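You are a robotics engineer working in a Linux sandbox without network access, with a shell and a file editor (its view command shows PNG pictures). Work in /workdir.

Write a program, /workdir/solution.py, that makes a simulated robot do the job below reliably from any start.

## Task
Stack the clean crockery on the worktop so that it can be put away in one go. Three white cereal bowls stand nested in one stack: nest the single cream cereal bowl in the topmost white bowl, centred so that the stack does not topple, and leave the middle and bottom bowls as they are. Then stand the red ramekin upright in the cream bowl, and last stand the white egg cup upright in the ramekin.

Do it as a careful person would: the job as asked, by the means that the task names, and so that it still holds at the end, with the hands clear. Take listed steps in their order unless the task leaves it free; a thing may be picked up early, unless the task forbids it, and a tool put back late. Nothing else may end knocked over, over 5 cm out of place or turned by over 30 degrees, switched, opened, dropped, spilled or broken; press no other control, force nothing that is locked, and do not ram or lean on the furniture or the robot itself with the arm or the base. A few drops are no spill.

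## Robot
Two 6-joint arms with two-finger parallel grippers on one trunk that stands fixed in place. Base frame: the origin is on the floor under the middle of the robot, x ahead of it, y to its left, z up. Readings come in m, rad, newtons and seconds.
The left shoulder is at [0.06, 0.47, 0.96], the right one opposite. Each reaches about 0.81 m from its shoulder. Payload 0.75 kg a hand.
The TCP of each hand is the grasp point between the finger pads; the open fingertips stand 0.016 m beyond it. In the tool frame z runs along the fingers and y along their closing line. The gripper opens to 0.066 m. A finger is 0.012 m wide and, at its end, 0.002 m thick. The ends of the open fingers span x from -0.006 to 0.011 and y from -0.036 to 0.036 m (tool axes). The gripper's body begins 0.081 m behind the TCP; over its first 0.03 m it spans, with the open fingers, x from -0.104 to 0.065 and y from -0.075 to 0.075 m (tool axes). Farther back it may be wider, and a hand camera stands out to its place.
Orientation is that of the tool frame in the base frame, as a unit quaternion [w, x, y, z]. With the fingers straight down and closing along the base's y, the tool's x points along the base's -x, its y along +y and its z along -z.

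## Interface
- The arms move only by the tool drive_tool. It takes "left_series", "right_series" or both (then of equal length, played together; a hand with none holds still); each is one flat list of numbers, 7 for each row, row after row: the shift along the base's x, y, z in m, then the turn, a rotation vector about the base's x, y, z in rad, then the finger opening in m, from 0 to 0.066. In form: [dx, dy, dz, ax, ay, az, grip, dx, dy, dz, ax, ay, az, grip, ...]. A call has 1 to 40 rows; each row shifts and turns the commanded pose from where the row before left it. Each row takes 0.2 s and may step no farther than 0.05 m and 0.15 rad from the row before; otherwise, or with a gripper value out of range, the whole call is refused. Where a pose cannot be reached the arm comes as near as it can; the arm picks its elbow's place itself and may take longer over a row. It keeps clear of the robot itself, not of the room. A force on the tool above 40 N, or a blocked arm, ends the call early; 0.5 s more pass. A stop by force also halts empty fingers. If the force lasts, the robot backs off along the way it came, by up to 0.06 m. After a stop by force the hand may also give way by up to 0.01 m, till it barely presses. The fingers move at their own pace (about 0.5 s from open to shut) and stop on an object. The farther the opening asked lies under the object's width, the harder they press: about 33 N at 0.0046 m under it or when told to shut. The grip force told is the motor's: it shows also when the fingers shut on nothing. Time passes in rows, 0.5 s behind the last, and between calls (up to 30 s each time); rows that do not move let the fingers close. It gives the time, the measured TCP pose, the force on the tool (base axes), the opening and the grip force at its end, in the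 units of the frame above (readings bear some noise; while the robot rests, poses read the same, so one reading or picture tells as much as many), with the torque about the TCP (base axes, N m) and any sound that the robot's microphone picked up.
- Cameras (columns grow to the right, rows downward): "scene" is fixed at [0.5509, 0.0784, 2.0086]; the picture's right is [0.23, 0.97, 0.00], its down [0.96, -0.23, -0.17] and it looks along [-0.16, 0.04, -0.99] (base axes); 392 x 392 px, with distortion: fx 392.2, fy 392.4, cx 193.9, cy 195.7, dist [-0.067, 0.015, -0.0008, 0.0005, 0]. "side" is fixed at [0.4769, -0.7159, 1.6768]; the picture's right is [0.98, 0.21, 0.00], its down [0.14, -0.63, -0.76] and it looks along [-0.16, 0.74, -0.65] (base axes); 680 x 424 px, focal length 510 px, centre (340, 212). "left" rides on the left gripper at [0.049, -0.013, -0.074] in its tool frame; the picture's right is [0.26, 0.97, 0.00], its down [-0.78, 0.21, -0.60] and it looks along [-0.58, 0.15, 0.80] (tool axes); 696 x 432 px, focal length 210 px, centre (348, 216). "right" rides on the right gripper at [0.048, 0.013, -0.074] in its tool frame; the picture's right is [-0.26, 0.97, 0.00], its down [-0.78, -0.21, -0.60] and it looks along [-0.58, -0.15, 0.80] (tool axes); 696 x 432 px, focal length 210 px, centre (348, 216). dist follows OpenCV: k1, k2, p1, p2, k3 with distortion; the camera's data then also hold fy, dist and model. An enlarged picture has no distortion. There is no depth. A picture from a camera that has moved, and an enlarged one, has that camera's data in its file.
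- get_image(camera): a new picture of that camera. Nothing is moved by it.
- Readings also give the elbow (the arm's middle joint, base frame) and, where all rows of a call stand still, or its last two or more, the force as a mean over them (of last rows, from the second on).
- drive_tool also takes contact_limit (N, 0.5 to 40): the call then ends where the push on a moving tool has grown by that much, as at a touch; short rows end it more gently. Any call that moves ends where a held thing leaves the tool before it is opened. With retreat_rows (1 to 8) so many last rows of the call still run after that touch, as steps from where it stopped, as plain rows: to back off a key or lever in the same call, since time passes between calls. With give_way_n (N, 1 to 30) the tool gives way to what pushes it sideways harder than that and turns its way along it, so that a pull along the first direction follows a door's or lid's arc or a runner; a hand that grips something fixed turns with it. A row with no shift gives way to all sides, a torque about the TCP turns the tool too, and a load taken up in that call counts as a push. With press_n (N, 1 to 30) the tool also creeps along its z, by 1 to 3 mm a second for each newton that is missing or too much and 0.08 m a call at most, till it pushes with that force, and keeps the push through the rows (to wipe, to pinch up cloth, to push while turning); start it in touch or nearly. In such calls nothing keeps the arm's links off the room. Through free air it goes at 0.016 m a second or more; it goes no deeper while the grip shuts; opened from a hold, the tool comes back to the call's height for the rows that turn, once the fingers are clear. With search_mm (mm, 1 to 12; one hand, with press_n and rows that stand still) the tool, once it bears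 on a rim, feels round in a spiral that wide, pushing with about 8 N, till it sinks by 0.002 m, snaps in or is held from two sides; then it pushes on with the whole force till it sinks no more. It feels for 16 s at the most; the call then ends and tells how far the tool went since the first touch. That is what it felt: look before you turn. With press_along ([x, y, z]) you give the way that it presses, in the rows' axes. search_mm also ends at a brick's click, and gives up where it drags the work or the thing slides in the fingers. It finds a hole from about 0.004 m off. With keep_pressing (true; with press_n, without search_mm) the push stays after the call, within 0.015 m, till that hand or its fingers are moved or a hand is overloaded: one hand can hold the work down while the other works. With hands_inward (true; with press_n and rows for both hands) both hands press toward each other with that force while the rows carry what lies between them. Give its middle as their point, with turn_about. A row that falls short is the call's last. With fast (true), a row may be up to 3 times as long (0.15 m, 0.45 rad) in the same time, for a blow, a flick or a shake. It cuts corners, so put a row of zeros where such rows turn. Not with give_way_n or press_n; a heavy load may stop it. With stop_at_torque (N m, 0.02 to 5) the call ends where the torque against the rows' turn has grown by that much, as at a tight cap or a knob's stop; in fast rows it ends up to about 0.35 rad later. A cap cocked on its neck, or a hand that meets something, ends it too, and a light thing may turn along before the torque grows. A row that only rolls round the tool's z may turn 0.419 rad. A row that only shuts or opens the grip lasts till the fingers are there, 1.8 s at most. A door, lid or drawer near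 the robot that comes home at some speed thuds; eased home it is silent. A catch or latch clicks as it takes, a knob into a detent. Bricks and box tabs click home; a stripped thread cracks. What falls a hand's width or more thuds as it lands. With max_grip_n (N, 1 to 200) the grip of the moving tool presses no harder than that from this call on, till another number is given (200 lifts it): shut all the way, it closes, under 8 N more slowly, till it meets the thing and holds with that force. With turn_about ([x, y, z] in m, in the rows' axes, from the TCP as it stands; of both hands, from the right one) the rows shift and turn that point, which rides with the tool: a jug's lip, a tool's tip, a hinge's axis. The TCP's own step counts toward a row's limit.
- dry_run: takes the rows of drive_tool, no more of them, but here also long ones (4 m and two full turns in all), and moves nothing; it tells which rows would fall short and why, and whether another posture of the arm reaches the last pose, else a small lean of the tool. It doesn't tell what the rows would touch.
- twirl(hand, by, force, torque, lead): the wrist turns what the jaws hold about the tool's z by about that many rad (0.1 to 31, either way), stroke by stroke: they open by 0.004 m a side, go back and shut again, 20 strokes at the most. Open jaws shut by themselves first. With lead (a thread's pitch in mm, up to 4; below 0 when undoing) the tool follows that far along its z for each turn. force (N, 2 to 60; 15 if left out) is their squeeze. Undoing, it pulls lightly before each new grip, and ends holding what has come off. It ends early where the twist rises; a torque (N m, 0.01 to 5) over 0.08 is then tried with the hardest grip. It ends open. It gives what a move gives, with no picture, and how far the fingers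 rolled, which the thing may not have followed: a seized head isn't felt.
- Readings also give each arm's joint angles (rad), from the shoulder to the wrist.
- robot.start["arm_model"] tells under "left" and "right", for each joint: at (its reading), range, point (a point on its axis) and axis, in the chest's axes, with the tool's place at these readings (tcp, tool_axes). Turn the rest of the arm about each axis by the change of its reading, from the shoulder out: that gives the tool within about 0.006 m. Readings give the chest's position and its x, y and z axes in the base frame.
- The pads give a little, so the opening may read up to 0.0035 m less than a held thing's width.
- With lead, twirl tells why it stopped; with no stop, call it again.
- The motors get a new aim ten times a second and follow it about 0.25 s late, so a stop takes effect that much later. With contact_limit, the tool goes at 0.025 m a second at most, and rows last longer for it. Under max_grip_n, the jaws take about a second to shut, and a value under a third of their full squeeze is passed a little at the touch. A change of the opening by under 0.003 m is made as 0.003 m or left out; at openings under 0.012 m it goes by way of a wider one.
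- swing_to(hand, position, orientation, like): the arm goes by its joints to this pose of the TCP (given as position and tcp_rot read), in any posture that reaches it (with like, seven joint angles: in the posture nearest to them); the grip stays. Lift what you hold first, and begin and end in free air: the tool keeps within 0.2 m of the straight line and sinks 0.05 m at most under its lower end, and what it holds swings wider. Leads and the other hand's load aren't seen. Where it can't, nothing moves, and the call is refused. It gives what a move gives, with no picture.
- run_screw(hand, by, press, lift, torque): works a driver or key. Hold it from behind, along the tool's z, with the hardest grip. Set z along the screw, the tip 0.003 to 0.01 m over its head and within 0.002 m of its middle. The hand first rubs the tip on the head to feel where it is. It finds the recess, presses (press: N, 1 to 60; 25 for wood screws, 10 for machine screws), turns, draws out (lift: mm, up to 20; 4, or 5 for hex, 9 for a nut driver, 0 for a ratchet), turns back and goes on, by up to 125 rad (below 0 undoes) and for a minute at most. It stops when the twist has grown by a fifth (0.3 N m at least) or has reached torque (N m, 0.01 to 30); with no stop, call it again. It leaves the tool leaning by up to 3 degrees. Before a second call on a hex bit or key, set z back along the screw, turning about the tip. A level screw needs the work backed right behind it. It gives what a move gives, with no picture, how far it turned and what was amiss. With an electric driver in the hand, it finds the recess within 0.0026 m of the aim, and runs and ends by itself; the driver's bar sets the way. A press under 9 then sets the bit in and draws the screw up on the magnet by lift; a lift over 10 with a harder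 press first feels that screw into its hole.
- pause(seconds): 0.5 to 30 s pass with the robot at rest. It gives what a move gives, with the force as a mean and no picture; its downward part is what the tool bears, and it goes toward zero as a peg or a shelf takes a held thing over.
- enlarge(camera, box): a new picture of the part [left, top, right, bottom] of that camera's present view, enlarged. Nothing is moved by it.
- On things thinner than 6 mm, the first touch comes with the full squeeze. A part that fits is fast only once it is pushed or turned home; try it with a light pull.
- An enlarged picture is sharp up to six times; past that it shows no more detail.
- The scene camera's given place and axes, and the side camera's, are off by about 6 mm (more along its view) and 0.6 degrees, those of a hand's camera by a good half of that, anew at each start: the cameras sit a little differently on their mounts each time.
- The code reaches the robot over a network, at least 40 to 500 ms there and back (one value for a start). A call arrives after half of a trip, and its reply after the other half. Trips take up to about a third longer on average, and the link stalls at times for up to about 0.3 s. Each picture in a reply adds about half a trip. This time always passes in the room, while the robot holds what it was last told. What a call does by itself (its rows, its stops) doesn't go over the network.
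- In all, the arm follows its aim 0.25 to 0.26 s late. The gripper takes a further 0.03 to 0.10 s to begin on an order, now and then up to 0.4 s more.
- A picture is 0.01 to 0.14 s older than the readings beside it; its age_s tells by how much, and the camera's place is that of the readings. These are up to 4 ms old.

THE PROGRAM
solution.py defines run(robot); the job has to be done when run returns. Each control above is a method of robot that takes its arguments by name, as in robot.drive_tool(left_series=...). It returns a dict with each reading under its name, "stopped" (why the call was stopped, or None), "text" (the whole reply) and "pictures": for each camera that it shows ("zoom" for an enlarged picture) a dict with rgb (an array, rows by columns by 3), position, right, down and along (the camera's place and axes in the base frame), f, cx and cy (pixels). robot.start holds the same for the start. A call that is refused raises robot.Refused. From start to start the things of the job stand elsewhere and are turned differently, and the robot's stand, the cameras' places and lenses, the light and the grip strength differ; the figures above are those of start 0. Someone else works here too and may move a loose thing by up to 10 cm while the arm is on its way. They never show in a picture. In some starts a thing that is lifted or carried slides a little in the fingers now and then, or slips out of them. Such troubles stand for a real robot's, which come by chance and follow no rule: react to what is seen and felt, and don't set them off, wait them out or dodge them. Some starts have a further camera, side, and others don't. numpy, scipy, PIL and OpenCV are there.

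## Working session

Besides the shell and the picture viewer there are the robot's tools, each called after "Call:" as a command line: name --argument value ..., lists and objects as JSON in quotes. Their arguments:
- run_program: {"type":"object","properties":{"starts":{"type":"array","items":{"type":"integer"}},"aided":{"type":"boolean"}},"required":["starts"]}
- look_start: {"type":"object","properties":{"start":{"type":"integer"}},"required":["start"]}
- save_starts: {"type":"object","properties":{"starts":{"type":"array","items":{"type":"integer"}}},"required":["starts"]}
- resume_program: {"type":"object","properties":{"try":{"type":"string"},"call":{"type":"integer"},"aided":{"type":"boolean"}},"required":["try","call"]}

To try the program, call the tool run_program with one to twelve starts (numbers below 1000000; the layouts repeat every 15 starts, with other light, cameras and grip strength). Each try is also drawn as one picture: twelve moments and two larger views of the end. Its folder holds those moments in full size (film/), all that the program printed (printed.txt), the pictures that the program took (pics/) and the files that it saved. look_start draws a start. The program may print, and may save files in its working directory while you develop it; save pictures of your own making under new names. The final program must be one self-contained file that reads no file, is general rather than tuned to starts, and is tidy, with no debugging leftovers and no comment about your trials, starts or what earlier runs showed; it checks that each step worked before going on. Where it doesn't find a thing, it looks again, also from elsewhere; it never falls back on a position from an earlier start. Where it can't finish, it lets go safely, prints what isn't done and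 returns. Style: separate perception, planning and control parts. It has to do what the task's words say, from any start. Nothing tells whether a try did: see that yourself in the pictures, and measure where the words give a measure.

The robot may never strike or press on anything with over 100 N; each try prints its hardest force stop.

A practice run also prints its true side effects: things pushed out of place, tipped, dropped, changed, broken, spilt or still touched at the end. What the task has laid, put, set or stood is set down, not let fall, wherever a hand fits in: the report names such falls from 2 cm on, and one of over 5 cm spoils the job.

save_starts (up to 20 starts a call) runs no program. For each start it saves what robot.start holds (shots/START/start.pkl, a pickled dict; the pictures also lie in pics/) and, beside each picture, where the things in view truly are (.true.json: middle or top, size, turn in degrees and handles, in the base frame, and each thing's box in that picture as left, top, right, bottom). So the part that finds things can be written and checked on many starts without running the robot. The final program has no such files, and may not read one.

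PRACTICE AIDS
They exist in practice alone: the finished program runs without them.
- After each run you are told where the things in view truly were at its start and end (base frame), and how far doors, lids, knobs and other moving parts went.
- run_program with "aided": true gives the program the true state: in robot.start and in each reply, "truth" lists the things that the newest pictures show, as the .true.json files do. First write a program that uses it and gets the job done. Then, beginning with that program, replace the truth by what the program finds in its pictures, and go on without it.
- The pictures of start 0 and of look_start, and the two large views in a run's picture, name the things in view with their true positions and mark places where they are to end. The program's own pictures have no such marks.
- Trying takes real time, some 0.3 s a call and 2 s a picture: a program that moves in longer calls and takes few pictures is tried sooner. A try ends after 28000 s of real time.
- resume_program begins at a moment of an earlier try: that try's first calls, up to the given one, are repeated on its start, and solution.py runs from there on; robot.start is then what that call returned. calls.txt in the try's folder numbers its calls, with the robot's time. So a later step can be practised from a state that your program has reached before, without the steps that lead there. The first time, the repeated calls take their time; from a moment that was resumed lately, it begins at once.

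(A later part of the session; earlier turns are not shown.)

Call:
run_program --starts '[1302,1303,1304,1305,1306,1307,1308,1309,1310,1311,1312,1313]'

```text
start 1302: the program ran to its end; ended at 199 s after 110 calls; force stops 0; side effects: none; picture: runs/029_start1302/film.png
truly, at the start (base frame, m): cereal bowl middle [0.41, 0.232, 0.944], turned 54.0 degrees; cereal bowl top [0.39, -0.015, 0.967], turned -90.0 degrees; ramekin middle [0.326, -0.232, 0.933], turned 171.0 degrees; bowl top [0.41, 0.232, 0.918], turned 54.0 degrees; egg cup middle [0.549, -0.18, 0.941], turned 103.0 degrees; ramekin top [0.326, -0.232, 0.918], turned 171.0 degrees; right hotplate lid middle [0.567, 0.725, 0.904], turned to -0.0 degrees (shut 0.0, open 88.0)
truly, at the end (base frame, m): cereal bowl middle [0.388, -0.013, 1.018], turned -40.0 degrees; cereal bowl top [0.39, -0.015, 0.967], turned -90.0 degrees; ramekin middle [0.388, -0.013, 1.022], turned -148.0 degrees; bowl top [0.388, -0.013, 0.992], turned -40.0 degrees; egg cup middle [0.388, -0.01, 1.038], turned 124.0 degrees; ramekin top [0.388, -0.013, 1.007], turned -148.0 degrees; right hotplate lid middle [0.567, 0.725, 0.904], turned to -0.0 degrees (shut 0.0, open 88.0)
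truly, parts that move: right hotplate lid turns from 0 (shut) to 88 (open) degrees: -0 at the start, -0 to -0 on the way, -0 at the end; right unit top drawer slides from 0 (shut) to 420 (open) mm: 0 at the start, 0 to 0 on the way, 0 at the end; salt mill head turns from 0 (shut) to 360 (open) degrees: 0 at the start, 0 to 0 on the way, 0 at the end
Setback: the cream bowl is not where it was
Done: all is stacked.

start 1303: the program ran to its end; ended at 316 s after 174 calls; force stops 0; side effects: none; picture: runs/029_start1303/film.png
truly, at the start (base frame, m): cereal bowl middle [0.517, 0.062, 0.944], turned 131.0 degrees; cereal bowl top [0.39, -0.16, 0.967], turned -90.0 degrees; ramekin middle [0.358, -0.313, 0.933], turned 66.0 degrees; bowl top [0.517, 0.062, 0.918], turned 131.0 degrees; egg cup middle [0.537, -0.321, 0.941], turned 45.0 degrees; ramekin top [0.358, -0.313, 0.918], turned 66.0 degrees; cereal bowl middle [0.39, -0.16, 0.993], turned -90.0 degrees; cereal bowl middle [0.39, -0.16, 0.969], turned -90.0 degrees; cereal bowl middle [0.39, -0.16, 0.944], turned -90.0 degrees; right hotplate lid middle [0.567, 0.575, 0.904], turned to -0.0 degrees (shut 0.0, open 88.0)
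truly, at the end (base frame, m): cereal bowl middle [0.39, -0.159, 1.018], turned -166.0 degrees; cereal bowl top [0.39, -0.16, 0.967], turned -90.0 degrees; ramekin middle [0.39, -0.16, 1.022], turned -8.0 degrees; bowl top [0.39, -0.159, 0.992], turned -166.0 degrees; egg cup middle [0.39, -0.159, 1.038], turned 100.0 degrees; ramekin top [0.39, -0.161, 1.007], turned -8.0 degrees; right hotplate lid middle [0.567, 0.575, 0.904], turned to -0.0 degrees (shut 0.0, open 88.0); cereal bowl middle [0.39, -0.16, 0.993], turned -90.0 degrees; cereal bowl middle [0.39, -0.16, 0.969], turned -90.0 degrees
truly, parts that move: right hotplate lid turns from 0 (shut) to 88 (open) degrees: -0 at the start, -0 to -0 on the way, -0 at the end; salt mill head turns from 0 (shut) to 360 (open) degrees: 0 at the start, 0 to 0 on the way, 0 at the end
Setback: right arm: stopped in row 6 (right hand): the held thing left the tool; the commanded pose is now the measured one
Setback: the cream bowl has slid down the fingers
Setback: right arm: stopped in row 8 (right hand): the held thing left the tool; the commanded pose is now the measured one
Done: all is stacked.

start 1304: the program ran to its end; ended at 202 s after 101 calls; force stops 0; side effects: none; picture: runs/029_start1304/film.png
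truly, at the start (base frame, m): cereal bowl middle [0.512, 0.136, 0.944], turned 16.0 degrees; cereal bowl top [0.355, -0.13, 0.967], turned -90.0 degrees; ramekin middle [0.394, -0.265, 0.933], turned -94.0 degrees; bowl top [0.512, 0.136, 0.918], turned 16.0 degrees; egg cup middle [0.573, -0.26, 0.941], turned 152.0 degrees; ramekin top [0.394, -0.265, 0.918], turned -94.0 degrees; cereal bowl middle [0.355, -0.13, 0.993], turned -90.0 degrees; cereal bowl middle [0.355, -0.13, 0.969], turned -90.0 degrees; cereal bowl middle [0.355, -0.13, 0.944], turned -90.0 degrees; right hotplate lid middle [0.567, 0.525, 0.904], turned to -0.0 degrees (shut 0.0, open 88.0)
truly, at the end (base frame, m): cereal bowl middle [0.353, -0.128, 1.018], turned -15.0 degrees; cereal bowl top [0.355, -0.13, 0.967], turned -90.0 degrees; ramekin middle [0.353, -0.128, 1.022], turned -104.0 degrees; bowl top [0.353, -0.128, 0.992], turned -15.0 degrees; egg cup middle [0.353, -0.129, 1.038], turned -148.0 degrees; ramekin top [0.353, -0.128, 1.007], turned -104.0 degrees; right hotplate lid middle [0.567, 0.525, 0.904], turned to -0.0 degrees (shut 0.0, open 88.0)
truly, parts that move: right hotplate lid turns from 0 (shut) to 88 (open) degrees: -0 at the start, -0 to -0 on the way, -0 at the end; salt mill head turns from 0 (shut) to 360 (open) degrees: 0 at the start, 0 to 0 on the way, 0 at the end; pepper mill head turns from 0 (shut) to 360 (open) degrees: -0 at the start, -0 to -0 on the way, -0 at the end
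Done: all is stacked.

start 1305: the program ran to its end; ended at 168 s after 102 calls; force stops 0; side effects: none; picture: runs/029_start1305/film.png
truly, at the start (base frame, m): cereal bowl middle [0.433, 0.213, 0.944], turned -107.0 degrees; cereal bowl top [0.39, 0.02, 0.967], turned -90.0 degrees; ramekin middle [0.35, -0.132, 0.933], turned -156.0 degrees; bowl top [0.433, 0.213, 0.918], turned -107.0 degrees; egg cup middle [0.585, -0.216, 0.941], turned 155.0 degrees; ramekin top [0.35, -0.132, 0.918], turned -156.0 degrees; right hotplate lid middle [0.567, 0.575, 0.904], turned to -0.0 degrees (shut 0.0, open 88.0)
truly, at the end (base frame, m): cereal bowl middle [0.39, 0.021, 1.018], turned -127.0 degrees; cereal bowl top [0.39, 0.02, 0.967], turned -90.0 degrees; ramekin middle [0.39, 0.021, 1.022], turned -146.0 degrees; bowl top [0.39, 0.021, 0.992], turned -127.0 degrees; egg cup middle [0.389, 0.02, 1.038], turned -174.0 degrees; ramekin top [0.391, 0.021, 1.007], turned -146.0 degrees; right hotplate lid middle [0.567, 0.575, 0.904], turned to -0.0 degrees (shut 0.0, open 88.0)
truly, parts that move: right hotplate lid turns from 0 (shut) to 88 (open) degrees: -0 at the start, -0 to -0 on the way, -0 at the end; salt mill head turns from 0 (shut) to 360 (open) degrees: 0 at the start, 0 to 0 on the way, 0 at the end
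Done: all is stacked.

start 1306: the program ran to its end; ended at 178 s after 107 calls; force stops 0; side effects: none; picture: runs/029_start1306/film.png
truly, at the start (base frame, m): cereal bowl middle [0.456, 0.029, 0.944], turned -73.0 degrees; cereal bowl top [0.39, -0.164, 0.967], turned -90.0 degrees; ramekin middle [0.335, -0.385, 0.933], turned 156.0 degrees; bowl top [0.456, 0.029, 0.918], turned -73.0 degrees; egg cup middle [0.528, -0.273, 0.941], turned -173.0 degrees; ramekin top [0.335, -0.385, 0.918], turned 156.0 degrees; cereal bowl middle [0.39, -0.164, 0.993], turned -90.0 degrees; cereal bowl middle [0.39, -0.164, 0.969], turned -90.0 degrees; cereal bowl middle [0.39, -0.164, 0.944], turned -90.0 degrees; right hotplate lid middle [0.567, 0.525, 0.904], turned to -0.0 degrees (shut 0.0, open 88.0)
truly, at the end (base frame, m): cereal bowl middle [0.39, -0.164, 1.018], turned -54.0 degrees; cereal bowl top [0.39, -0.164, 0.967], turned -90.0 degrees; ramekin middle [0.39, -0.164, 1.022], turned -175.0 degrees; bowl top [0.39, -0.164, 0.992], turned -54.0 degrees; egg cup middle [0.388, -0.164, 1.038], turned -163.0 degrees; ramekin top [0.39, -0.164, 1.007], turned -175.0 degrees; right hotplate lid middle [0.567, 0.525, 0.904], turned to -0.0 degrees (shut 0.0, open 88.0); cereal bowl middle [0.39, -0.164, 0.993], turned -90.0 degrees; cereal bowl middle [0.39, -0.164, 0.969], turned -90.0 degrees
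truly, parts that move: right hotplate lid turns from 0 (shut) to 88 (open) degrees: -0 at the start, -0 to -0 on the way, -0 at the end; right unit top drawer slides from 0 (shut) to 420 (open) mm: 0 at the start, 0 to 0 on the way, 0 at the end; salt mill head turns from 0 (shut) to 360 (open) degrees: 0 at the start, 0 to 0 on the way, 0 at the end
Done: all is stacked.

start 1307: the program ran to its end; ended at 253 s after 137 calls; force stops 0; side effects: none; picture: runs/029_start1307/film.png
truly, at the start (base frame, m): cereal bowl middle [0.469, 0.066, 0.944], turned -102.0 degrees; cereal bowl top [0.44, -0.19, 0.967], turned -90.0 degrees; ramekin middle [0.478, -0.34, 0.933], turned 101.0 degrees; bowl top [0.469, 0.066, 0.918], turned -102.0 degrees; egg cup middle [0.622, -0.258, 0.941], turned 96.0 degrees; ramekin top [0.478, -0.34, 0.918], turned 101.0 degrees; cereal bowl middle [0.44, -0.19, 0.993], turned -90.0 degrees; cereal bowl middle [0.44, -0.19, 0.969], turned -90.0 degrees; cereal bowl middle [0.44, -0.19, 0.944], turned -90.0 degrees; right hotplate lid middle [0.617, 0.575, 0.904], turned to -0.0 degrees (shut 0.0, open 88.0)
truly, at the end (base frame, m): cereal bowl middle [0.441, -0.191, 1.018], turned -99.0 degrees; cereal bowl top [0.44, -0.19, 0.967], turned -90.0 degrees; ramekin middle [0.441, -0.191, 1.022], turned 56.0 degrees; bowl top [0.441, -0.191, 0.992], turned -99.0 degrees; egg cup middle [0.442, -0.188, 1.038], turned 106.0 degrees; ramekin top [0.441, -0.191, 1.007], turned 56.0 degrees; cereal bowl middle [0.44, -0.19, 0.993], turned -90.0 degrees; right hotplate lid middle [0.617, 0.575, 0.904], turned to -0.0 degrees (shut 0.0, open 88.0); cereal bowl middle [0.44, -0.19, 0.969], turned -90.0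 degrees; cereal bowl middle [0.44, -0.19, 0.944], turned -90.0 degrees
truly, parts that move: right hotplate lid turns from 0 (shut) to 88 (open) degrees: -0 at the start, -0 to -0 on the way, -0 at the end; right unit top drawer slides from 0 (shut) to 420 (open) mm: 0 at the start, 0 to 0 on the way, 0 at the end; salt mill head turns from 0 (shut) to 360 (open) degrees: 0 at the start, 0 to 0 on the way, 0 at the end
Setback: the cream bowl is not where it was
Done: all is stacked.

start 1308: the program ran to its end; ended at 233 s after 130 calls; force stops 0; side effects: none; picture: runs/029_start1308/film.png
truly, at the start (base frame, m): cereal bowl middle [0.62, 0.135, 0.944], turned -157.0 degrees; cereal bowl top [0.551, -0.13, 0.967], turned -90.0 degrees; ramekin middle [0.411, -0.314, 0.933], turned -179.0 degrees; bowl top [0.62, 0.135, 0.918], turned -157.0 degrees; egg cup middle [0.646, -0.313, 0.941], turned -80.0 degrees; ramekin top [0.411, -0.314, 0.918], turned -179.0 degrees; cereal bowl middle [0.551, -0.13, 0.993], turned -90.0 degrees; cereal bowl middle [0.551, -0.13, 0.969], turned -90.0 degrees; cereal bowl middle [0.551, -0.13, 0.944], turned -90.0 degrees; right hotplate lid middle [0.667, 0.525, 0.904], turned to -0.0 degrees (shut 0.0, open 88.0)
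truly, at the end (base frame, m): cereal bowl middle [0.55, -0.13, 1.018], turned -177.0 degrees; cereal bowl top [0.551, -0.13, 0.967], turned -90.0 degrees; ramekin middle [0.549, -0.129, 1.022], turned -150.0 degrees; bowl top [0.55, -0.13, 0.992], turned -177.0 degrees; egg cup middle [0.551, -0.127, 1.038], turned -61.0 degrees; ramekin top [0.549, -0.129, 1.007], turned -150.0 degrees
truly, parts that move: right hotplate lid turns from 0 (shut) to 88 (open) degrees: -0 at the start, -0 to -0 on the way, -0 at the end; right unit top drawer slides from 0 (shut) to 420 (open) mm: 0 at the start, 0 to 0 on the way, 0 at the end; salt mill head turns from 0 (shut) to 360 (open) degrees: 0 at the start, 0 to 0 on the way, 0 at the end
Done: all is stacked.

start 1309: the program ran to its end; ended at 177 s after 98 calls; force stops 0; side effects: none; picture: runs/029_start1309/film.png
truly, at the start (base frame, m): cereal bowl middle [0.38, 0.169, 0.944], turned -85.0 degrees; cereal bowl top [0.349, -0.08, 0.967], turned -90.0 degrees; ramekin middle [0.319, -0.333, 0.933], turned 136.0 degrees; bowl top [0.38, 0.169, 0.918], turned -85.0 degrees; egg cup middle [0.517, -0.269, 0.941], turned 171.0 degrees; ramekin top [0.319, -0.333, 0.918], turned 136.0 degrees; cereal bowl middle [0.349, -0.08, 0.993], turned -90.0 degrees; cereal bowl middle [0.349, -0.08, 0.969], turned -90.0 degrees; cereal bowl middle [0.349, -0.08, 0.944], turned -90.0 degrees; right hotplate lid middle [0.567, 0.575, 0.904], turned to -0.0 degrees (shut 0.0, open 88.0)
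truly, at the end (base frame, m): cereal bowl middle [0.348, -0.079, 1.018], turned -133.0 degrees; cereal bowl top [0.349, -0.08, 0.967], turned -90.0 degrees; ramekin middle [0.347, -0.079, 1.022], turned -125.0 degrees; bowl top [0.348, -0.079, 0.992], turned -133.0 degrees; egg cup middle [0.346, -0.077, 1.038], turned -118.0 degrees; ramekin top [0.347, -0.079, 1.007], turned -125.0 degrees; right hotplate lid middle [0.567, 0.575, 0.904], turned to -0.0 degrees (shut 0.0, open 88.0)
truly, parts that move: right hotplate lid turns from 0 (shut) to 88 (open) degrees: -0 at the start, -0 to -0 on the way, -0 at the end; salt mill head turns from 0 (shut) to 360 (open) degrees: 0 at the start, 0 to 0 on the way, 0 at the end
Setback: the cream bowl is not where it was
Done: all is stacked.

start 1310: the program ran to its end; ended at 200 s after 102 calls; force stops 0; side effects: none; picture: runs/029_start1310/film.png
truly, at the start (base frame, m): cereal bowl middle [0.472, 0.166, 0.944], turned 4.0 degrees; cereal bowl top [0.423, -0.03, 0.967], turned -90.0 degrees; ramekin middle [0.349, -0.268, 0.933], turned 63.0 degrees; bowl top [0.472, 0.166, 0.918], turned 4.0 degrees; egg cup middle [0.606, -0.161, 0.941], turned 97.0 degrees; ramekin top [0.349, -0.268, 0.918], turned 63.0 degrees; right hotplate lid middle [0.567, 0.625, 0.904], turned to -0.0 degrees (shut 0.0, open 88.0)
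truly, at the end (base frame, m): cereal bowl middle [0.422, -0.028, 1.018], turned -37.0 degrees; cereal bowl top [0.423, -0.03, 0.967], turned -90.0 degrees; ramekin middle [0.423, -0.028, 1.022], turned 77.0 degrees; bowl top [0.422, -0.028, 0.992], turned -37.0 degrees; egg cup middle [0.424, -0.025, 1.038], turned 118.0 degrees; ramekin top [0.423, -0.029, 1.007], turned 77.0 degrees; right hotplate lid middle [0.567, 0.625, 0.904], turned to -0.0 degrees (shut 0.0, open 88.0)
truly, parts that move: right hotplate lid turns from 0 (shut) to 88 (open) degrees: -0 at the start, -0 to -0 on the way, -0 at the end; salt mill head turns from 0 (shut) to 360 (open) degrees: 0 at the start, 0 to 0 on the way, 0 at the end
Setback: the ramekin is not where it was
Done: all is stacked.

start 1311: the program ran to its end; ended at 215 s after 131 calls; force stops 0; side effects: none; picture: runs/029_start1311/film.png
truly, at the start (base frame, m): cereal bowl middle [0.498, -0.007, 0.944], turned 139.0 degrees; cereal bowl top [0.44, -0.212, 0.967], turned -90.0 degrees; ramekin middle [0.379, -0.402, 0.933], turned 175.0 degrees; bowl top [0.498, -0.007, 0.918], turned 139.0 degrees; egg cup middle [0.487, -0.392, 0.941], turned -129.0 degrees; ramekin top [0.379, -0.402, 0.918], turned 175.0 degrees; cereal bowl middle [0.44, -0.212, 0.993], turned -90.0 degrees; cereal bowl middle [0.44, -0.212, 0.969], turned -90.0 degrees; cereal bowl middle [0.44, -0.212, 0.944], turned -90.0 degrees; right hotplate lid middle [0.617, 0.575, 0.904], turned to -0.0 degrees (shut 0.0, open 88.0)
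truly, at the end (base frame, m): cereal bowl middle [0.439, -0.211, 1.018], turned 128.0 degrees; cereal bowl top [0.44, -0.212, 0.967], turned -90.0 degrees; ramekin middle [0.438, -0.212, 1.022], turned -106.0 degrees; bowl top [0.439, -0.211, 0.992], turned 128.0 degrees; egg cup middle [0.438, -0.211, 1.038], turned -114.0 degrees; ramekin top [0.438, -0.212, 1.007], turned -106.0 degrees; cereal bowl middle [0.44, -0.212, 0.993], turned -90.0 degrees; cereal bowl middle [0.44, -0.212, 0.969], turned -90.0 degrees; right hotplate lid middle [0.617, 0.575, 0.904], turned to -0.0 degrees (shut 0.0, open 88.0); cereal bowl middle [0.44, -0.212, 0.944], turned -90.0 degrees
truly, parts that move: right hotplate lid turns from 0 (shut) to 88 (open) degrees: -0 at the start, -0 to -0 on the way, -0 at the end; right unit top drawer slides from 0 (shut) to 420 (open) mm: 0 at the start, 0 to 0 on the way, 0 at the end
Setback: the ramekin is not where it was
Setback: the ramekin has slid down the fingers
Done: all is stacked.

start 1312: the program ran to its end; ended at 221 s after 112 calls; force stops 0; side effects: none; picture: runs/029_start1312/film.png
truly, at the start (base frame, m): cereal bowl middle [0.5, 0.261, 0.944], turned -108.0 degrees; cereal bowl top [0.39, 0.027, 0.967], turned -90.0 degrees; ramekin middle [0.333, -0.202, 0.933], turned 47.0 degrees; bowl top [0.5, 0.261, 0.918], turned -108.0 degrees; egg cup middle [0.512, -0.034, 0.941], turned 66.0 degrees; ramekin top [0.333, -0.202, 0.918], turned 47.0 degrees; cereal bowl middle [0.39, 0.027, 0.993], turned -90.0 degrees; cereal bowl middle [0.39, 0.027, 0.969], turned -90.0 degrees; cereal bowl middle [0.39, 0.027, 0.944], turned -90.0 degrees
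truly, at the end (base frame, m): cereal bowl middle [0.39, 0.028, 1.018], turned -139.0 degrees; cereal bowl top [0.39, 0.027, 0.967], turned -90.0 degrees; ramekin middle [0.391, 0.028, 1.022], turned 94.0 degrees; bowl top [0.39, 0.028, 0.992], turned -139.0 degrees; egg cup middle [0.391, 0.024, 1.038], turned 76.0 degrees; ramekin top [0.391, 0.028, 1.007], turned 94.0 degrees; right hotplate lid middle [0.567, 0.625, 0.904], turned to -0.0 degrees (shut 0.0, open 88.0)
truly, parts that move: right hotplate lid turns from 0 (shut) to 88 (open) degrees: -0 at the start, -0 to -0 on the way, -0 at the end; salt mill head turns from 0 (shut) to 360 (open) degrees: 0 at the start, 0 to 0 on the way, 0 at the end
Setback: the ramekin is not where it was
Done: all is stacked.

start 1313: the program ran to its end; ended at 206 s after 120 calls; force stops 0; side effects: none; picture: runs/029_start1313/film.png
truly, at the start (base frame, m): cereal bowl middle [0.523, 0.262, 0.944], turned 25.0 degrees; cereal bowl top [0.35, 0.07, 0.967], turned -90.0 degrees; ramekin middle [0.323, -0.197, 0.933], turned -52.0 degrees; bowl top [0.523, 0.262, 0.918], turned 25.0 degrees; egg cup middle [0.442, -0.067, 0.941], turned -172.0 degrees; ramekin top [0.323, -0.197, 0.918], turned -52.0 degrees; cereal bowl middle [0.35, 0.07, 0.993], turned -90.0 degrees; cereal bowl middle [0.35, 0.07, 0.969], turned -90.0 degrees; cereal bowl middle [0.35, 0.07, 0.944], turned -90.0 degrees
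truly, at the end (base frame, m): cereal bowl middle [0.35, 0.07, 1.018], turned 0.0 degrees; cereal bowl top [0.35, 0.07, 0.967], turned -90.0 degrees; ramekin middle [0.35, 0.07, 1.022], turned -36.0 degrees; bowl top [0.35, 0.07, 0.992], turned 0.0 degrees; egg cup middle [0.351, 0.071, 1.038], turned -153.0 degrees; ramekin top [0.35, 0.071, 1.007], turned -36.0 degrees; right hotplate lid middle [0.567, 0.725, 0.904], turned to -0.0 degrees (shut 0.0, open 88.0)
truly, parts that move: right hotplate lid turns from 0 (shut) to 88 (open) degrees: -0 at the start, -0 to -0 on the way, -0 at the end; right unit top drawer slides from 0 (shut) to 420 (open) mm: 0 at the start, 0 to 0 on the way, 0 at the end; salt mill head turns from 0 (shut) to 360 (open) degrees: 0 at the start, 0 to 0 on the way, 0 at the end
Setback: the cream bowl has slid down the fingers
Done: all is stacked.
```

View /workdir/runs/029_start1303/film.png

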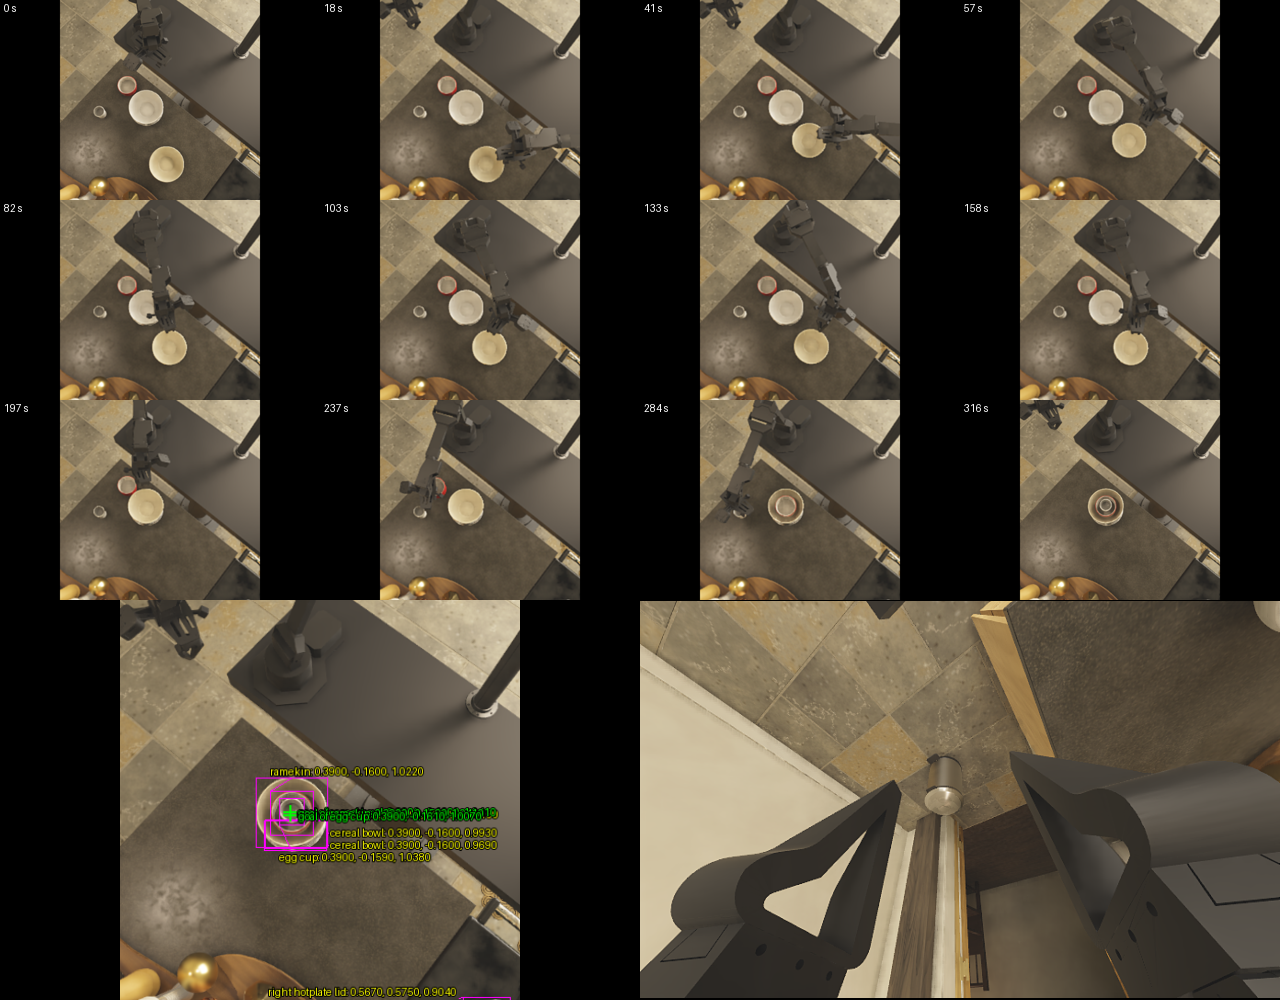

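Call:
run_program --starts '[1314,1315,1316,1329,1330,1331,1333,1338,1340,1342]'

```text
start 1314: the program ran to its end; ended at 209 s after 110 calls; force stops 0; side effects: none; picture: runs/030_start1314/film.png
truly, at the start (base frame, m): cereal bowl middle [0.412, 0.048, 0.944], turned 115.0 degrees; cereal bowl top [0.39, -0.26, 0.967], turned -90.0 degrees; ramekin middle [0.328, -0.416, 0.933], turned -83.0 degrees; bowl top [0.412, 0.048, 0.918], turned 115.0 degrees; egg cup middle [0.55, -0.329, 0.941], turned 154.0 degrees; ramekin top [0.328, -0.416, 0.918], turned -83.0 degrees; cereal bowl middle [0.39, -0.26, 0.993], turned -90.0 degrees; cereal bowl middle [0.39, -0.26, 0.969], turned -90.0 degrees; cereal bowl middle [0.39, -0.26, 0.944], turned -90.0 degrees; right hotplate lid middle [0.567, 0.525, 0.904], turned to -0.0 degrees (shut 0.0, open 88.0)
truly, at the end (base frame, m): cereal bowl middle [0.388, -0.261, 1.018], turned 97.0 degrees; cereal bowl top [0.39, -0.26, 0.967], turned -90.0 degrees; ramekin middle [0.388, -0.26, 1.022], turned -105.0 degrees; bowl top [0.388, -0.261, 0.992], turned 97.0 degrees; egg cup middle [0.389, -0.262, 1.038], turned 174.0 degrees; ramekin top [0.388, -0.26, 1.007], turned -105.0 degrees; cereal bowl middle [0.39, -0.26, 0.993], turned -90.0 degrees; cereal bowl middle [0.39, -0.26, 0.969], turned -90.0 degrees; cereal bowl middle [0.39, -0.26, 0.944], turned -90.0 degrees; right hotplate lid middle [0.567, 0.525, 0.904], turned to -0.0 degrees (shut 0.0, open 88.0)
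truly, parts that move: right hotplate lid turns from 0 (shut) to 88 (open) degrees: -0 at the start, -0 to -0 on the way, -0 at the end; right unit top drawer slides from 0 (shut) to 420 (open) mm: 0 at the start, 0 to 0 on the way, 0 at the end; salt mill head turns from 0 (shut) to 360 (open) degrees: 0 at the start, 0 to 0 on the way, 0 at the end
Setback: the ramekin is not where it was
Done: all is stacked.

start 1315: the program ran to its end; ended at 205 s after 96 calls; force stops 0; side effects: none; picture: runs/030_start1315/film.png
truly, at the start (base frame, m): cereal bowl middle [0.432, 0.129, 0.944], turned -49.0 degrees; cereal bowl top [0.394, -0.13, 0.967], turned -90.0 degrees; ramekin middle [0.383, -0.344, 0.933], turned 125.0 degrees; bowl top [0.432, 0.129, 0.918], turned -49.0 degrees; egg cup middle [0.557, -0.39, 0.941], turned -102.0 degrees; ramekin top [0.383, -0.344, 0.918], turned 125.0 degrees; cereal bowl middle [0.394, -0.13, 0.993], turned -90.0 degrees; cereal bowl middle [0.394, -0.13, 0.969], turned -90.0 degrees; cereal bowl middle [0.394, -0.13, 0.944], turned -90.0 degrees; right hotplate lid middle [0.617, 0.525, 0.904], turned to -0.0 degrees (shut 0.0, open 88.0)
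truly, at the end (base frame, m): cereal bowl middle [0.392, -0.13, 1.018], turned -130.0 degrees; cereal bowl top [0.394, -0.13, 0.967], turned -90.0 degrees; ramekin middle [0.392, -0.129, 1.022], turned 175.0 degrees; bowl top [0.392, -0.13, 0.992], turned -130.0 degrees; egg cup middle [0.392, -0.13, 1.038], turned -62.0 degrees; ramekin top [0.392, -0.129, 1.007], turned 175.0 degrees; right hotplate lid middle [0.617, 0.525, 0.904], turned to -0.0 degrees (shut 0.0, open 88.0)
truly, parts that move: right hotplate lid turns from 0 (shut) to 88 (open) degrees: -0 at the start, -0 to -0 on the way, -0 at the end; right unit top drawer slides from 0 (shut) to 420 (open) mm: 0 at the start, 0 to 0 on the way, 0 at the end; salt mill head turns from 0 (shut) to 360 (open) degrees: 0 at the start, 0 to 0 on the way, 0 at the end
Done: all is stacked.

start 1316: the program ran to its end; ended at 209 s after 95 calls; force stops 0; side effects: none; picture: runs/030_start1316/film.png
truly, at the start (base frame, m): cereal bowl middle [0.594, 0.227, 0.944], turned -173.0 degrees; cereal bowl top [0.529, -0.03, 0.967], turned -90.0 degrees; ramekin middle [0.427, -0.175, 0.933], turned -169.0 degrees; bowl top [0.594, 0.227, 0.918], turned -173.0 degrees; egg cup middle [0.559, -0.254, 0.941], turned -90.0 degrees; ramekin top [0.427, -0.175, 0.918], turned -169.0 degrees; right hotplate lid middle [0.617, 0.625, 0.904], turned to -0.0 degrees (shut 0.0, open 88.0)
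truly, at the end (base frame, m): cereal bowl middle [0.529, -0.03, 1.018], turned 166.0 degrees; cereal bowl top [0.529, -0.03, 0.967], turned -90.0 degrees; ramekin middle [0.53, -0.03, 1.022], turned -152.0 degrees; bowl top [0.529, -0.03, 0.992], turned 166.0 degrees; egg cup middle [0.53, -0.03, 1.038], turned -72.0 degrees; ramekin top [0.53, -0.03, 1.007], turned -152.0 degrees; right hotplate lid middle [0.617, 0.625, 0.904], turned to -0.0 degrees (shut 0.0, open 88.0)
truly, parts that move: right hotplate lid turns from 0 (shut) to 88 (open) degrees: -0 at the start, -0 to -0 on the way, -0 at the end; right unit top drawer slides from 0 (shut) to 420 (open) mm: 0 at the start, 0 to 0 on the way, 0 at the end; salt mill head turns from 0 (shut) to 360 (open) degrees: 0 at the start, 0 to 0 on the way, 0 at the end
Done: all is stacked.

start 1329: the program ran to its end; ended at 205 s after 113 calls; force stops 0; side effects: none; picture: runs/030_start1329/film.png
truly, at the start (base frame, m): cereal bowl middle [0.412, 0.048, 0.944], turned 115.0 degrees; cereal bowl top [0.39, -0.26, 0.967], turned -90.0 degrees; ramekin middle [0.328, -0.416, 0.933], turned -83.0 degrees; bowl top [0.412, 0.048, 0.918], turned 115.0 degrees; egg cup middle [0.55, -0.329, 0.941], turned 154.0 degrees; ramekin top [0.328, -0.416, 0.918], turned -83.0 degrees; cereal bowl middle [0.39, -0.26, 0.993], turned -90.0 degrees; cereal bowl middle [0.39, -0.26, 0.969], turned -90.0 degrees; cereal bowl middle [0.39, -0.26, 0.944], turned -90.0 degrees; right hotplate lid middle [0.567, 0.525, 0.904], turned to -0.0 degrees (shut 0.0, open 88.0)
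truly, at the end (base frame, m): cereal bowl middle [0.391, -0.26, 1.018], turned 107.0 degrees; cereal bowl top [0.39, -0.26, 0.967], turned -90.0 degrees; ramekin middle [0.391, -0.26, 1.022], turned -124.0 degrees; bowl top [0.391, -0.26, 0.992], turned 107.0 degrees; egg cup middle [0.388, -0.259, 1.038], turned 163.0 degrees; ramekin top [0.391, -0.26, 1.007], turned -124.0 degrees; cereal bowl middle [0.39, -0.26, 0.993], turned -90.0 degrees; cereal bowl middle [0.39, -0.26, 0.969], turned -90.0 degrees; cereal bowl middle [0.39, -0.26, 0.944], turned -90.0 degrees; right hotplate lid middle [0.567, 0.525, 0.904], turned to -0.0 degrees (shut 0.0, open 88.0)
truly, parts that move: right hotplate lid turns from 0 (shut) to 88 (open) degrees: -0 at the start, -0 to -0 on the way, -0 at the end; right unit top drawer slides from 0 (shut) to 420 (open) mm: 0 at the start, 0 to 0 on the way, 0 at the end; salt mill head turns from 0 (shut) to 360 (open) degrees: 0 at the start, 0 to 0 on the way, 0 at the end
Setback: the ramekin is not where it was
Done: all is stacked.

start 1330: the program ran to its end; ended at 488 s after 136 calls; force stops 0; side effects: bowl tipped; picture: runs/030_start1330/film.png
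truly, at the start (base frame, m): cereal bowl middle [0.432, 0.129, 0.944], turned -49.0 degrees; cereal bowl top [0.394, -0.13, 0.967], turned -90.0 degrees; ramekin middle [0.383, -0.344, 0.933], turned 125.0 degrees; bowl top [0.432, 0.129, 0.918], turned -49.0 degrees; egg cup middle [0.557, -0.39, 0.941], turned -102.0 degrees; ramekin top [0.383, -0.344, 0.918], turned 125.0 degrees; cereal bowl middle [0.394, -0.13, 0.993], turned -90.0 degrees; cereal bowl middle [0.394, -0.13, 0.969], turned -90.0 degrees; cereal bowl middle [0.394, -0.13, 0.944], turned -90.0 degrees; right hotplate lid middle [0.617, 0.525, 0.904], turned to -0.0 degrees (shut 0.0, open 88.0)
truly, at the end (base frame, m): cereal bowl middle [0.441, -0.018, 0.958], turned -19.0 degrees; cereal bowl top [0.394, -0.13, 0.967], turned -90.0 degrees; ramekin middle [0.383, -0.344, 0.933], turned 125.0 degrees; bowl top [0.43, -0.034, 0.94], turned -19.0 degrees; egg cup middle [0.557, -0.39, 0.941], turned -102.0 degrees; ramekin top [0.383, -0.344, 0.918], turned 125.0 degrees; right hotplate lid middle [0.617, 0.525, 0.904], turned to -0.0 degrees (shut 0.0, open 88.0)
truly, parts that move: right hotplate lid turns from 0 (shut) to 88 (open) degrees: -0 at the start, -0 to -0 on the way, -0 at the end; right unit top drawer slides from 0 (shut) to 420 (open) mm: 0 at the start, 0 to 0 on the way, 0 at the end; salt mill head turns from 0 (shut) to 360 (open) degrees: 0 at the start, 0 to 0 on the way, 0 at the end; pepper mill head turns from 0 (shut) to 360 (open) degrees: -0 at the start, -0 to -0 on the way, -0 at the end
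Setback: right arm: stopped in row 8 (right hand): the held thing left the tool; the commanded pose is now the measured one
Setback: the cream bowl is not where it was
Setback: no hand can take the cream bowl where it is
Setback: no hand can take the cream bowl where it is
Setback: no hand can take the cream bowl where it is
Setback: no hand can take the cream bowl where it is
Not done: the cream bowl is not on the pile; the ramekin is not on the pile; the egg cup is not on the pile.

start 1331: the program ran to its end; ended at 195 s after 106 calls; force stops 0; side effects: none; picture: runs/030_start1331/film.png
truly, at the start (base frame, m): cereal bowl middle [0.594, 0.227, 0.944], turned -173.0 degrees; cereal bowl top [0.529, -0.03, 0.967], turned -90.0 degrees; ramekin middle [0.427, -0.175, 0.933], turned -169.0 degrees; bowl top [0.594, 0.227, 0.918], turned -173.0 degrees; egg cup middle [0.559, -0.254, 0.941], turned -90.0 degrees; ramekin top [0.427, -0.175, 0.918], turned -169.0 degrees; right hotplate lid middle [0.617, 0.625, 0.904], turned to -0.0 degrees (shut 0.0, open 88.0)
truly, at the end (base frame, m): cereal bowl middle [0.53, -0.031, 1.018], turned 177.0 degrees; cereal bowl top [0.529, -0.03, 0.967], turned -90.0 degrees; ramekin middle [0.53, -0.03, 1.022], turned -152.0 degrees; bowl top [0.53, -0.031, 0.992], turned 177.0 degrees; egg cup middle [0.53, -0.029, 1.038], turned -72.0 degrees; ramekin top [0.53, -0.03, 1.007], turned -152.0 degrees; right hotplate lid middle [0.617, 0.625, 0.904], turned to -0.0 degrees (shut 0.0, open 88.0)
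truly, parts that move: right hotplate lid turns from 0 (shut) to 88 (open) degrees: -0 at the start, -0 to -0 on the way, -0 at the end; right unit top drawer slides from 0 (shut) to 420 (open) mm: 0 at the start, 0 to 0 on the way, 0 at the end; salt mill head turns from 0 (shut) to 360 (open) degrees: 0 at the start, 0 to 0 on the way, 0 at the end; right unit middle drawer slides from 0 (shut) to 420 (open) mm: 0 at the start, 0 to 0 on the way, 0 at the end
Done: all is stacked.

start 1333: the program ran to its end; ended at 263 s after 134 calls; force stops 0; side effects: none; picture: runs/030_start1333/film.png
truly, at the start (base frame, m): cereal bowl middle [0.517, 0.062, 0.944], turned 131.0 degrees; cereal bowl top [0.39, -0.16, 0.967], turned -90.0 degrees; ramekin middle [0.358, -0.313, 0.933], turned 66.0 degrees; bowl top [0.517, 0.062, 0.918], turned 131.0 degrees; egg cup middle [0.537, -0.321, 0.941], turned 45.0 degrees; ramekin top [0.358, -0.313, 0.918], turned 66.0 degrees; cereal bowl middle [0.39, -0.16, 0.993], turned -90.0 degrees; cereal bowl middle [0.39, -0.16, 0.969], turned -90.0 degrees; cereal bowl middle [0.39, -0.16, 0.944], turned -90.0 degrees; right hotplate lid middle [0.567, 0.575, 0.904], turned to -0.0 degrees (shut 0.0, open 88.0)
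truly, at the end (base frame, m): cereal bowl middle [0.39, -0.161, 1.018], turned 131.0 degrees; cereal bowl top [0.39, -0.16, 0.967], turned -90.0 degrees; ramekin middle [0.391, -0.161, 1.022], turned 14.0 degrees; bowl top [0.39, -0.161, 0.992], turned 131.0 degrees; egg cup middle [0.388, -0.159, 1.038], turned 85.0 degrees; ramekin top [0.391, -0.161, 1.007], turned 14.0 degrees; right hotplate lid middle [0.567, 0.575, 0.904], turned to -0.0 degrees (shut 0.0, open 88.0); cereal bowl middle [0.39, -0.16, 0.993], turned -90.0 degrees
truly, parts that move: right hotplate lid turns from 0 (shut) to 88 (open) degrees: -0 at the start, -0 to -0 on the way, -0 at the end; right unit top drawer slides from 0 (shut) to 420 (open) mm: 0 at the start, 0 to 0 on the way, 0 at the end; salt mill head turns from 0 (shut) to 360 (open) degrees: 0 at the start, 0 to 0 on the way, 0 at the end
Setback: the cream bowl is not where it was
Done: all is stacked.

start 1338: the program ran to its end; ended at 241 s after 137 calls; force stops 0; side effects: none; picture: runs/030_start1338/film.png
truly, at the start (base frame, m): cereal bowl middle [0.62, 0.135, 0.944], turned -157.0 degrees; cereal bowl top [0.551, -0.13, 0.967], turned -90.0 degrees; ramekin middle [0.411, -0.314, 0.933], turned -179.0 degrees; bowl top [0.62, 0.135, 0.918], turned -157.0 degrees; egg cup middle [0.646, -0.313, 0.941], turned -80.0 degrees; ramekin top [0.411, -0.314, 0.918], turned -179.0 degrees; right hotplate lid middle [0.667, 0.525, 0.904], turned to -0.0 degrees (shut 0.0, open 88.0)
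truly, at the end (base frame, m): cereal bowl middle [0.55, -0.13, 1.018], turned -177.0 degrees; cereal bowl top [0.551, -0.13, 0.967], turned -90.0 degrees; ramekin middle [0.55, -0.13, 1.022], turned -178.0 degrees; bowl top [0.55, -0.13, 0.992], turned -177.0 degrees; egg cup middle [0.549, -0.129, 1.038], turned -61.0 degrees; ramekin top [0.55, -0.13, 1.007], turned -178.0 degrees
truly, parts that move: right hotplate lid turns from 0 (shut) to 88 (open) degrees: -0 at the start, -0 to -0 on the way, -0 at the end; right unit top drawer slides from 0 (shut) to 420 (open) mm: 0 at the start, 0 to 0 on the way, 0 at the end; salt mill head turns from 0 (shut) to 360 (open) degrees: 0 at the start, 0 to 0 on the way, 0 at the end; pepper mill head turns from 0 (shut) to 360 (open) degrees: -0 at the start, -0 to -0 on the way, -0 at the end
Done: all is stacked.

start 1340: the program ran to its end; ended at 172 s after 104 calls; force stops 0; side effects: none; picture: runs/030_start1340/film.png
truly, at the start (base frame, m): cereal bowl middle [0.472, 0.166, 0.944], turned 4.0 degrees; cereal bowl top [0.423, -0.03, 0.967], turned -90.0 degrees; ramekin middle [0.349, -0.268, 0.933], turned 63.0 degrees; bowl top [0.472, 0.166, 0.918], turned 4.0 degrees; egg cup middle [0.606, -0.161, 0.941], turned 97.0 degrees; ramekin top [0.349, -0.268, 0.918], turned 63.0 degrees; right hotplate lid middle [0.567, 0.625, 0.904], turned to -0.0 degrees (shut 0.0, open 88.0)
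truly, at the end (base frame, m): cereal bowl middle [0.423, -0.027, 1.018], turned -37.0 degrees; cereal bowl top [0.423, -0.03, 0.967], turned -90.0 degrees; ramekin middle [0.424, -0.027, 1.022], turned 75.0 degrees; bowl top [0.423, -0.027, 0.992], turned -37.0 degrees; egg cup middle [0.423, -0.024, 1.038], turned 117.0 degrees; ramekin top [0.424, -0.027, 1.007], turned 75.0 degrees; right hotplate lid middle [0.567, 0.625, 0.904], turned to -0.0 degrees (shut 0.0, open 88.0)
truly, parts that move: right hotplate lid turns from 0 (shut) to 88 (open) degrees: -0 at the start, -0 to -0 on the way, -0 at the end; salt mill head turns from 0 (shut) to 360 (open) degrees: 0 at the start, 0 to 0 on the way, 0 at the end
Done: all is stacked.

start 1342: the program ran to its end; ended at 219 s after 109 calls; force stops 0; side effects: none; picture: runs/030_start1342/film.png
truly, at the start (base frame, m): cereal bowl middle [0.5, 0.261, 0.944], turned -108.0 degrees; cereal bowl top [0.39, 0.027, 0.967], turned -90.0 degrees; ramekin middle [0.333, -0.202, 0.933], turned 47.0 degrees; bowl top [0.5, 0.261, 0.918], turned -108.0 degrees; egg cup middle [0.512, -0.034, 0.941], turned 66.0 degrees; ramekin top [0.333, -0.202, 0.918], turned 47.0 degrees; right hotplate lid middle [0.567, 0.625, 0.904], turned to -0.0 degrees (shut 0.0, open 88.0)
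truly, at the end (base frame, m): cereal bowl middle [0.388, 0.027, 1.018], turned -138.0 degrees; cereal bowl top [0.39, 0.027, 0.967], turned -90.0 degrees; ramekin middle [0.388, 0.028, 1.022], turned 75.0 degrees; bowl top [0.388, 0.027, 0.992], turned -138.0 degrees; egg cup middle [0.388, 0.025, 1.038], turned 73.0 degrees; ramekin top [0.388, 0.028, 1.007], turned 75.0 degrees; right hotplate lid middle [0.567, 0.625, 0.904], turned to -0.0 degrees (shut 0.0, open 88.0)
truly, parts that move: right hotplate lid turns from 0 (shut) to 88 (open) degrees: -0 at the start, -0 to -0 on the way, -0 at the end; right unit top drawer slides from 0 (shut) to 420 (open) mm: 0 at the start, 0 to 0 on the way, 0 at the end; salt mill head turns from 0 (shut) to 360 (open) degrees: 0 at the start, 0 to 0 on the way, 0 at the end
Setback: the cream bowl is not where it was
Done: all is stacked.
```

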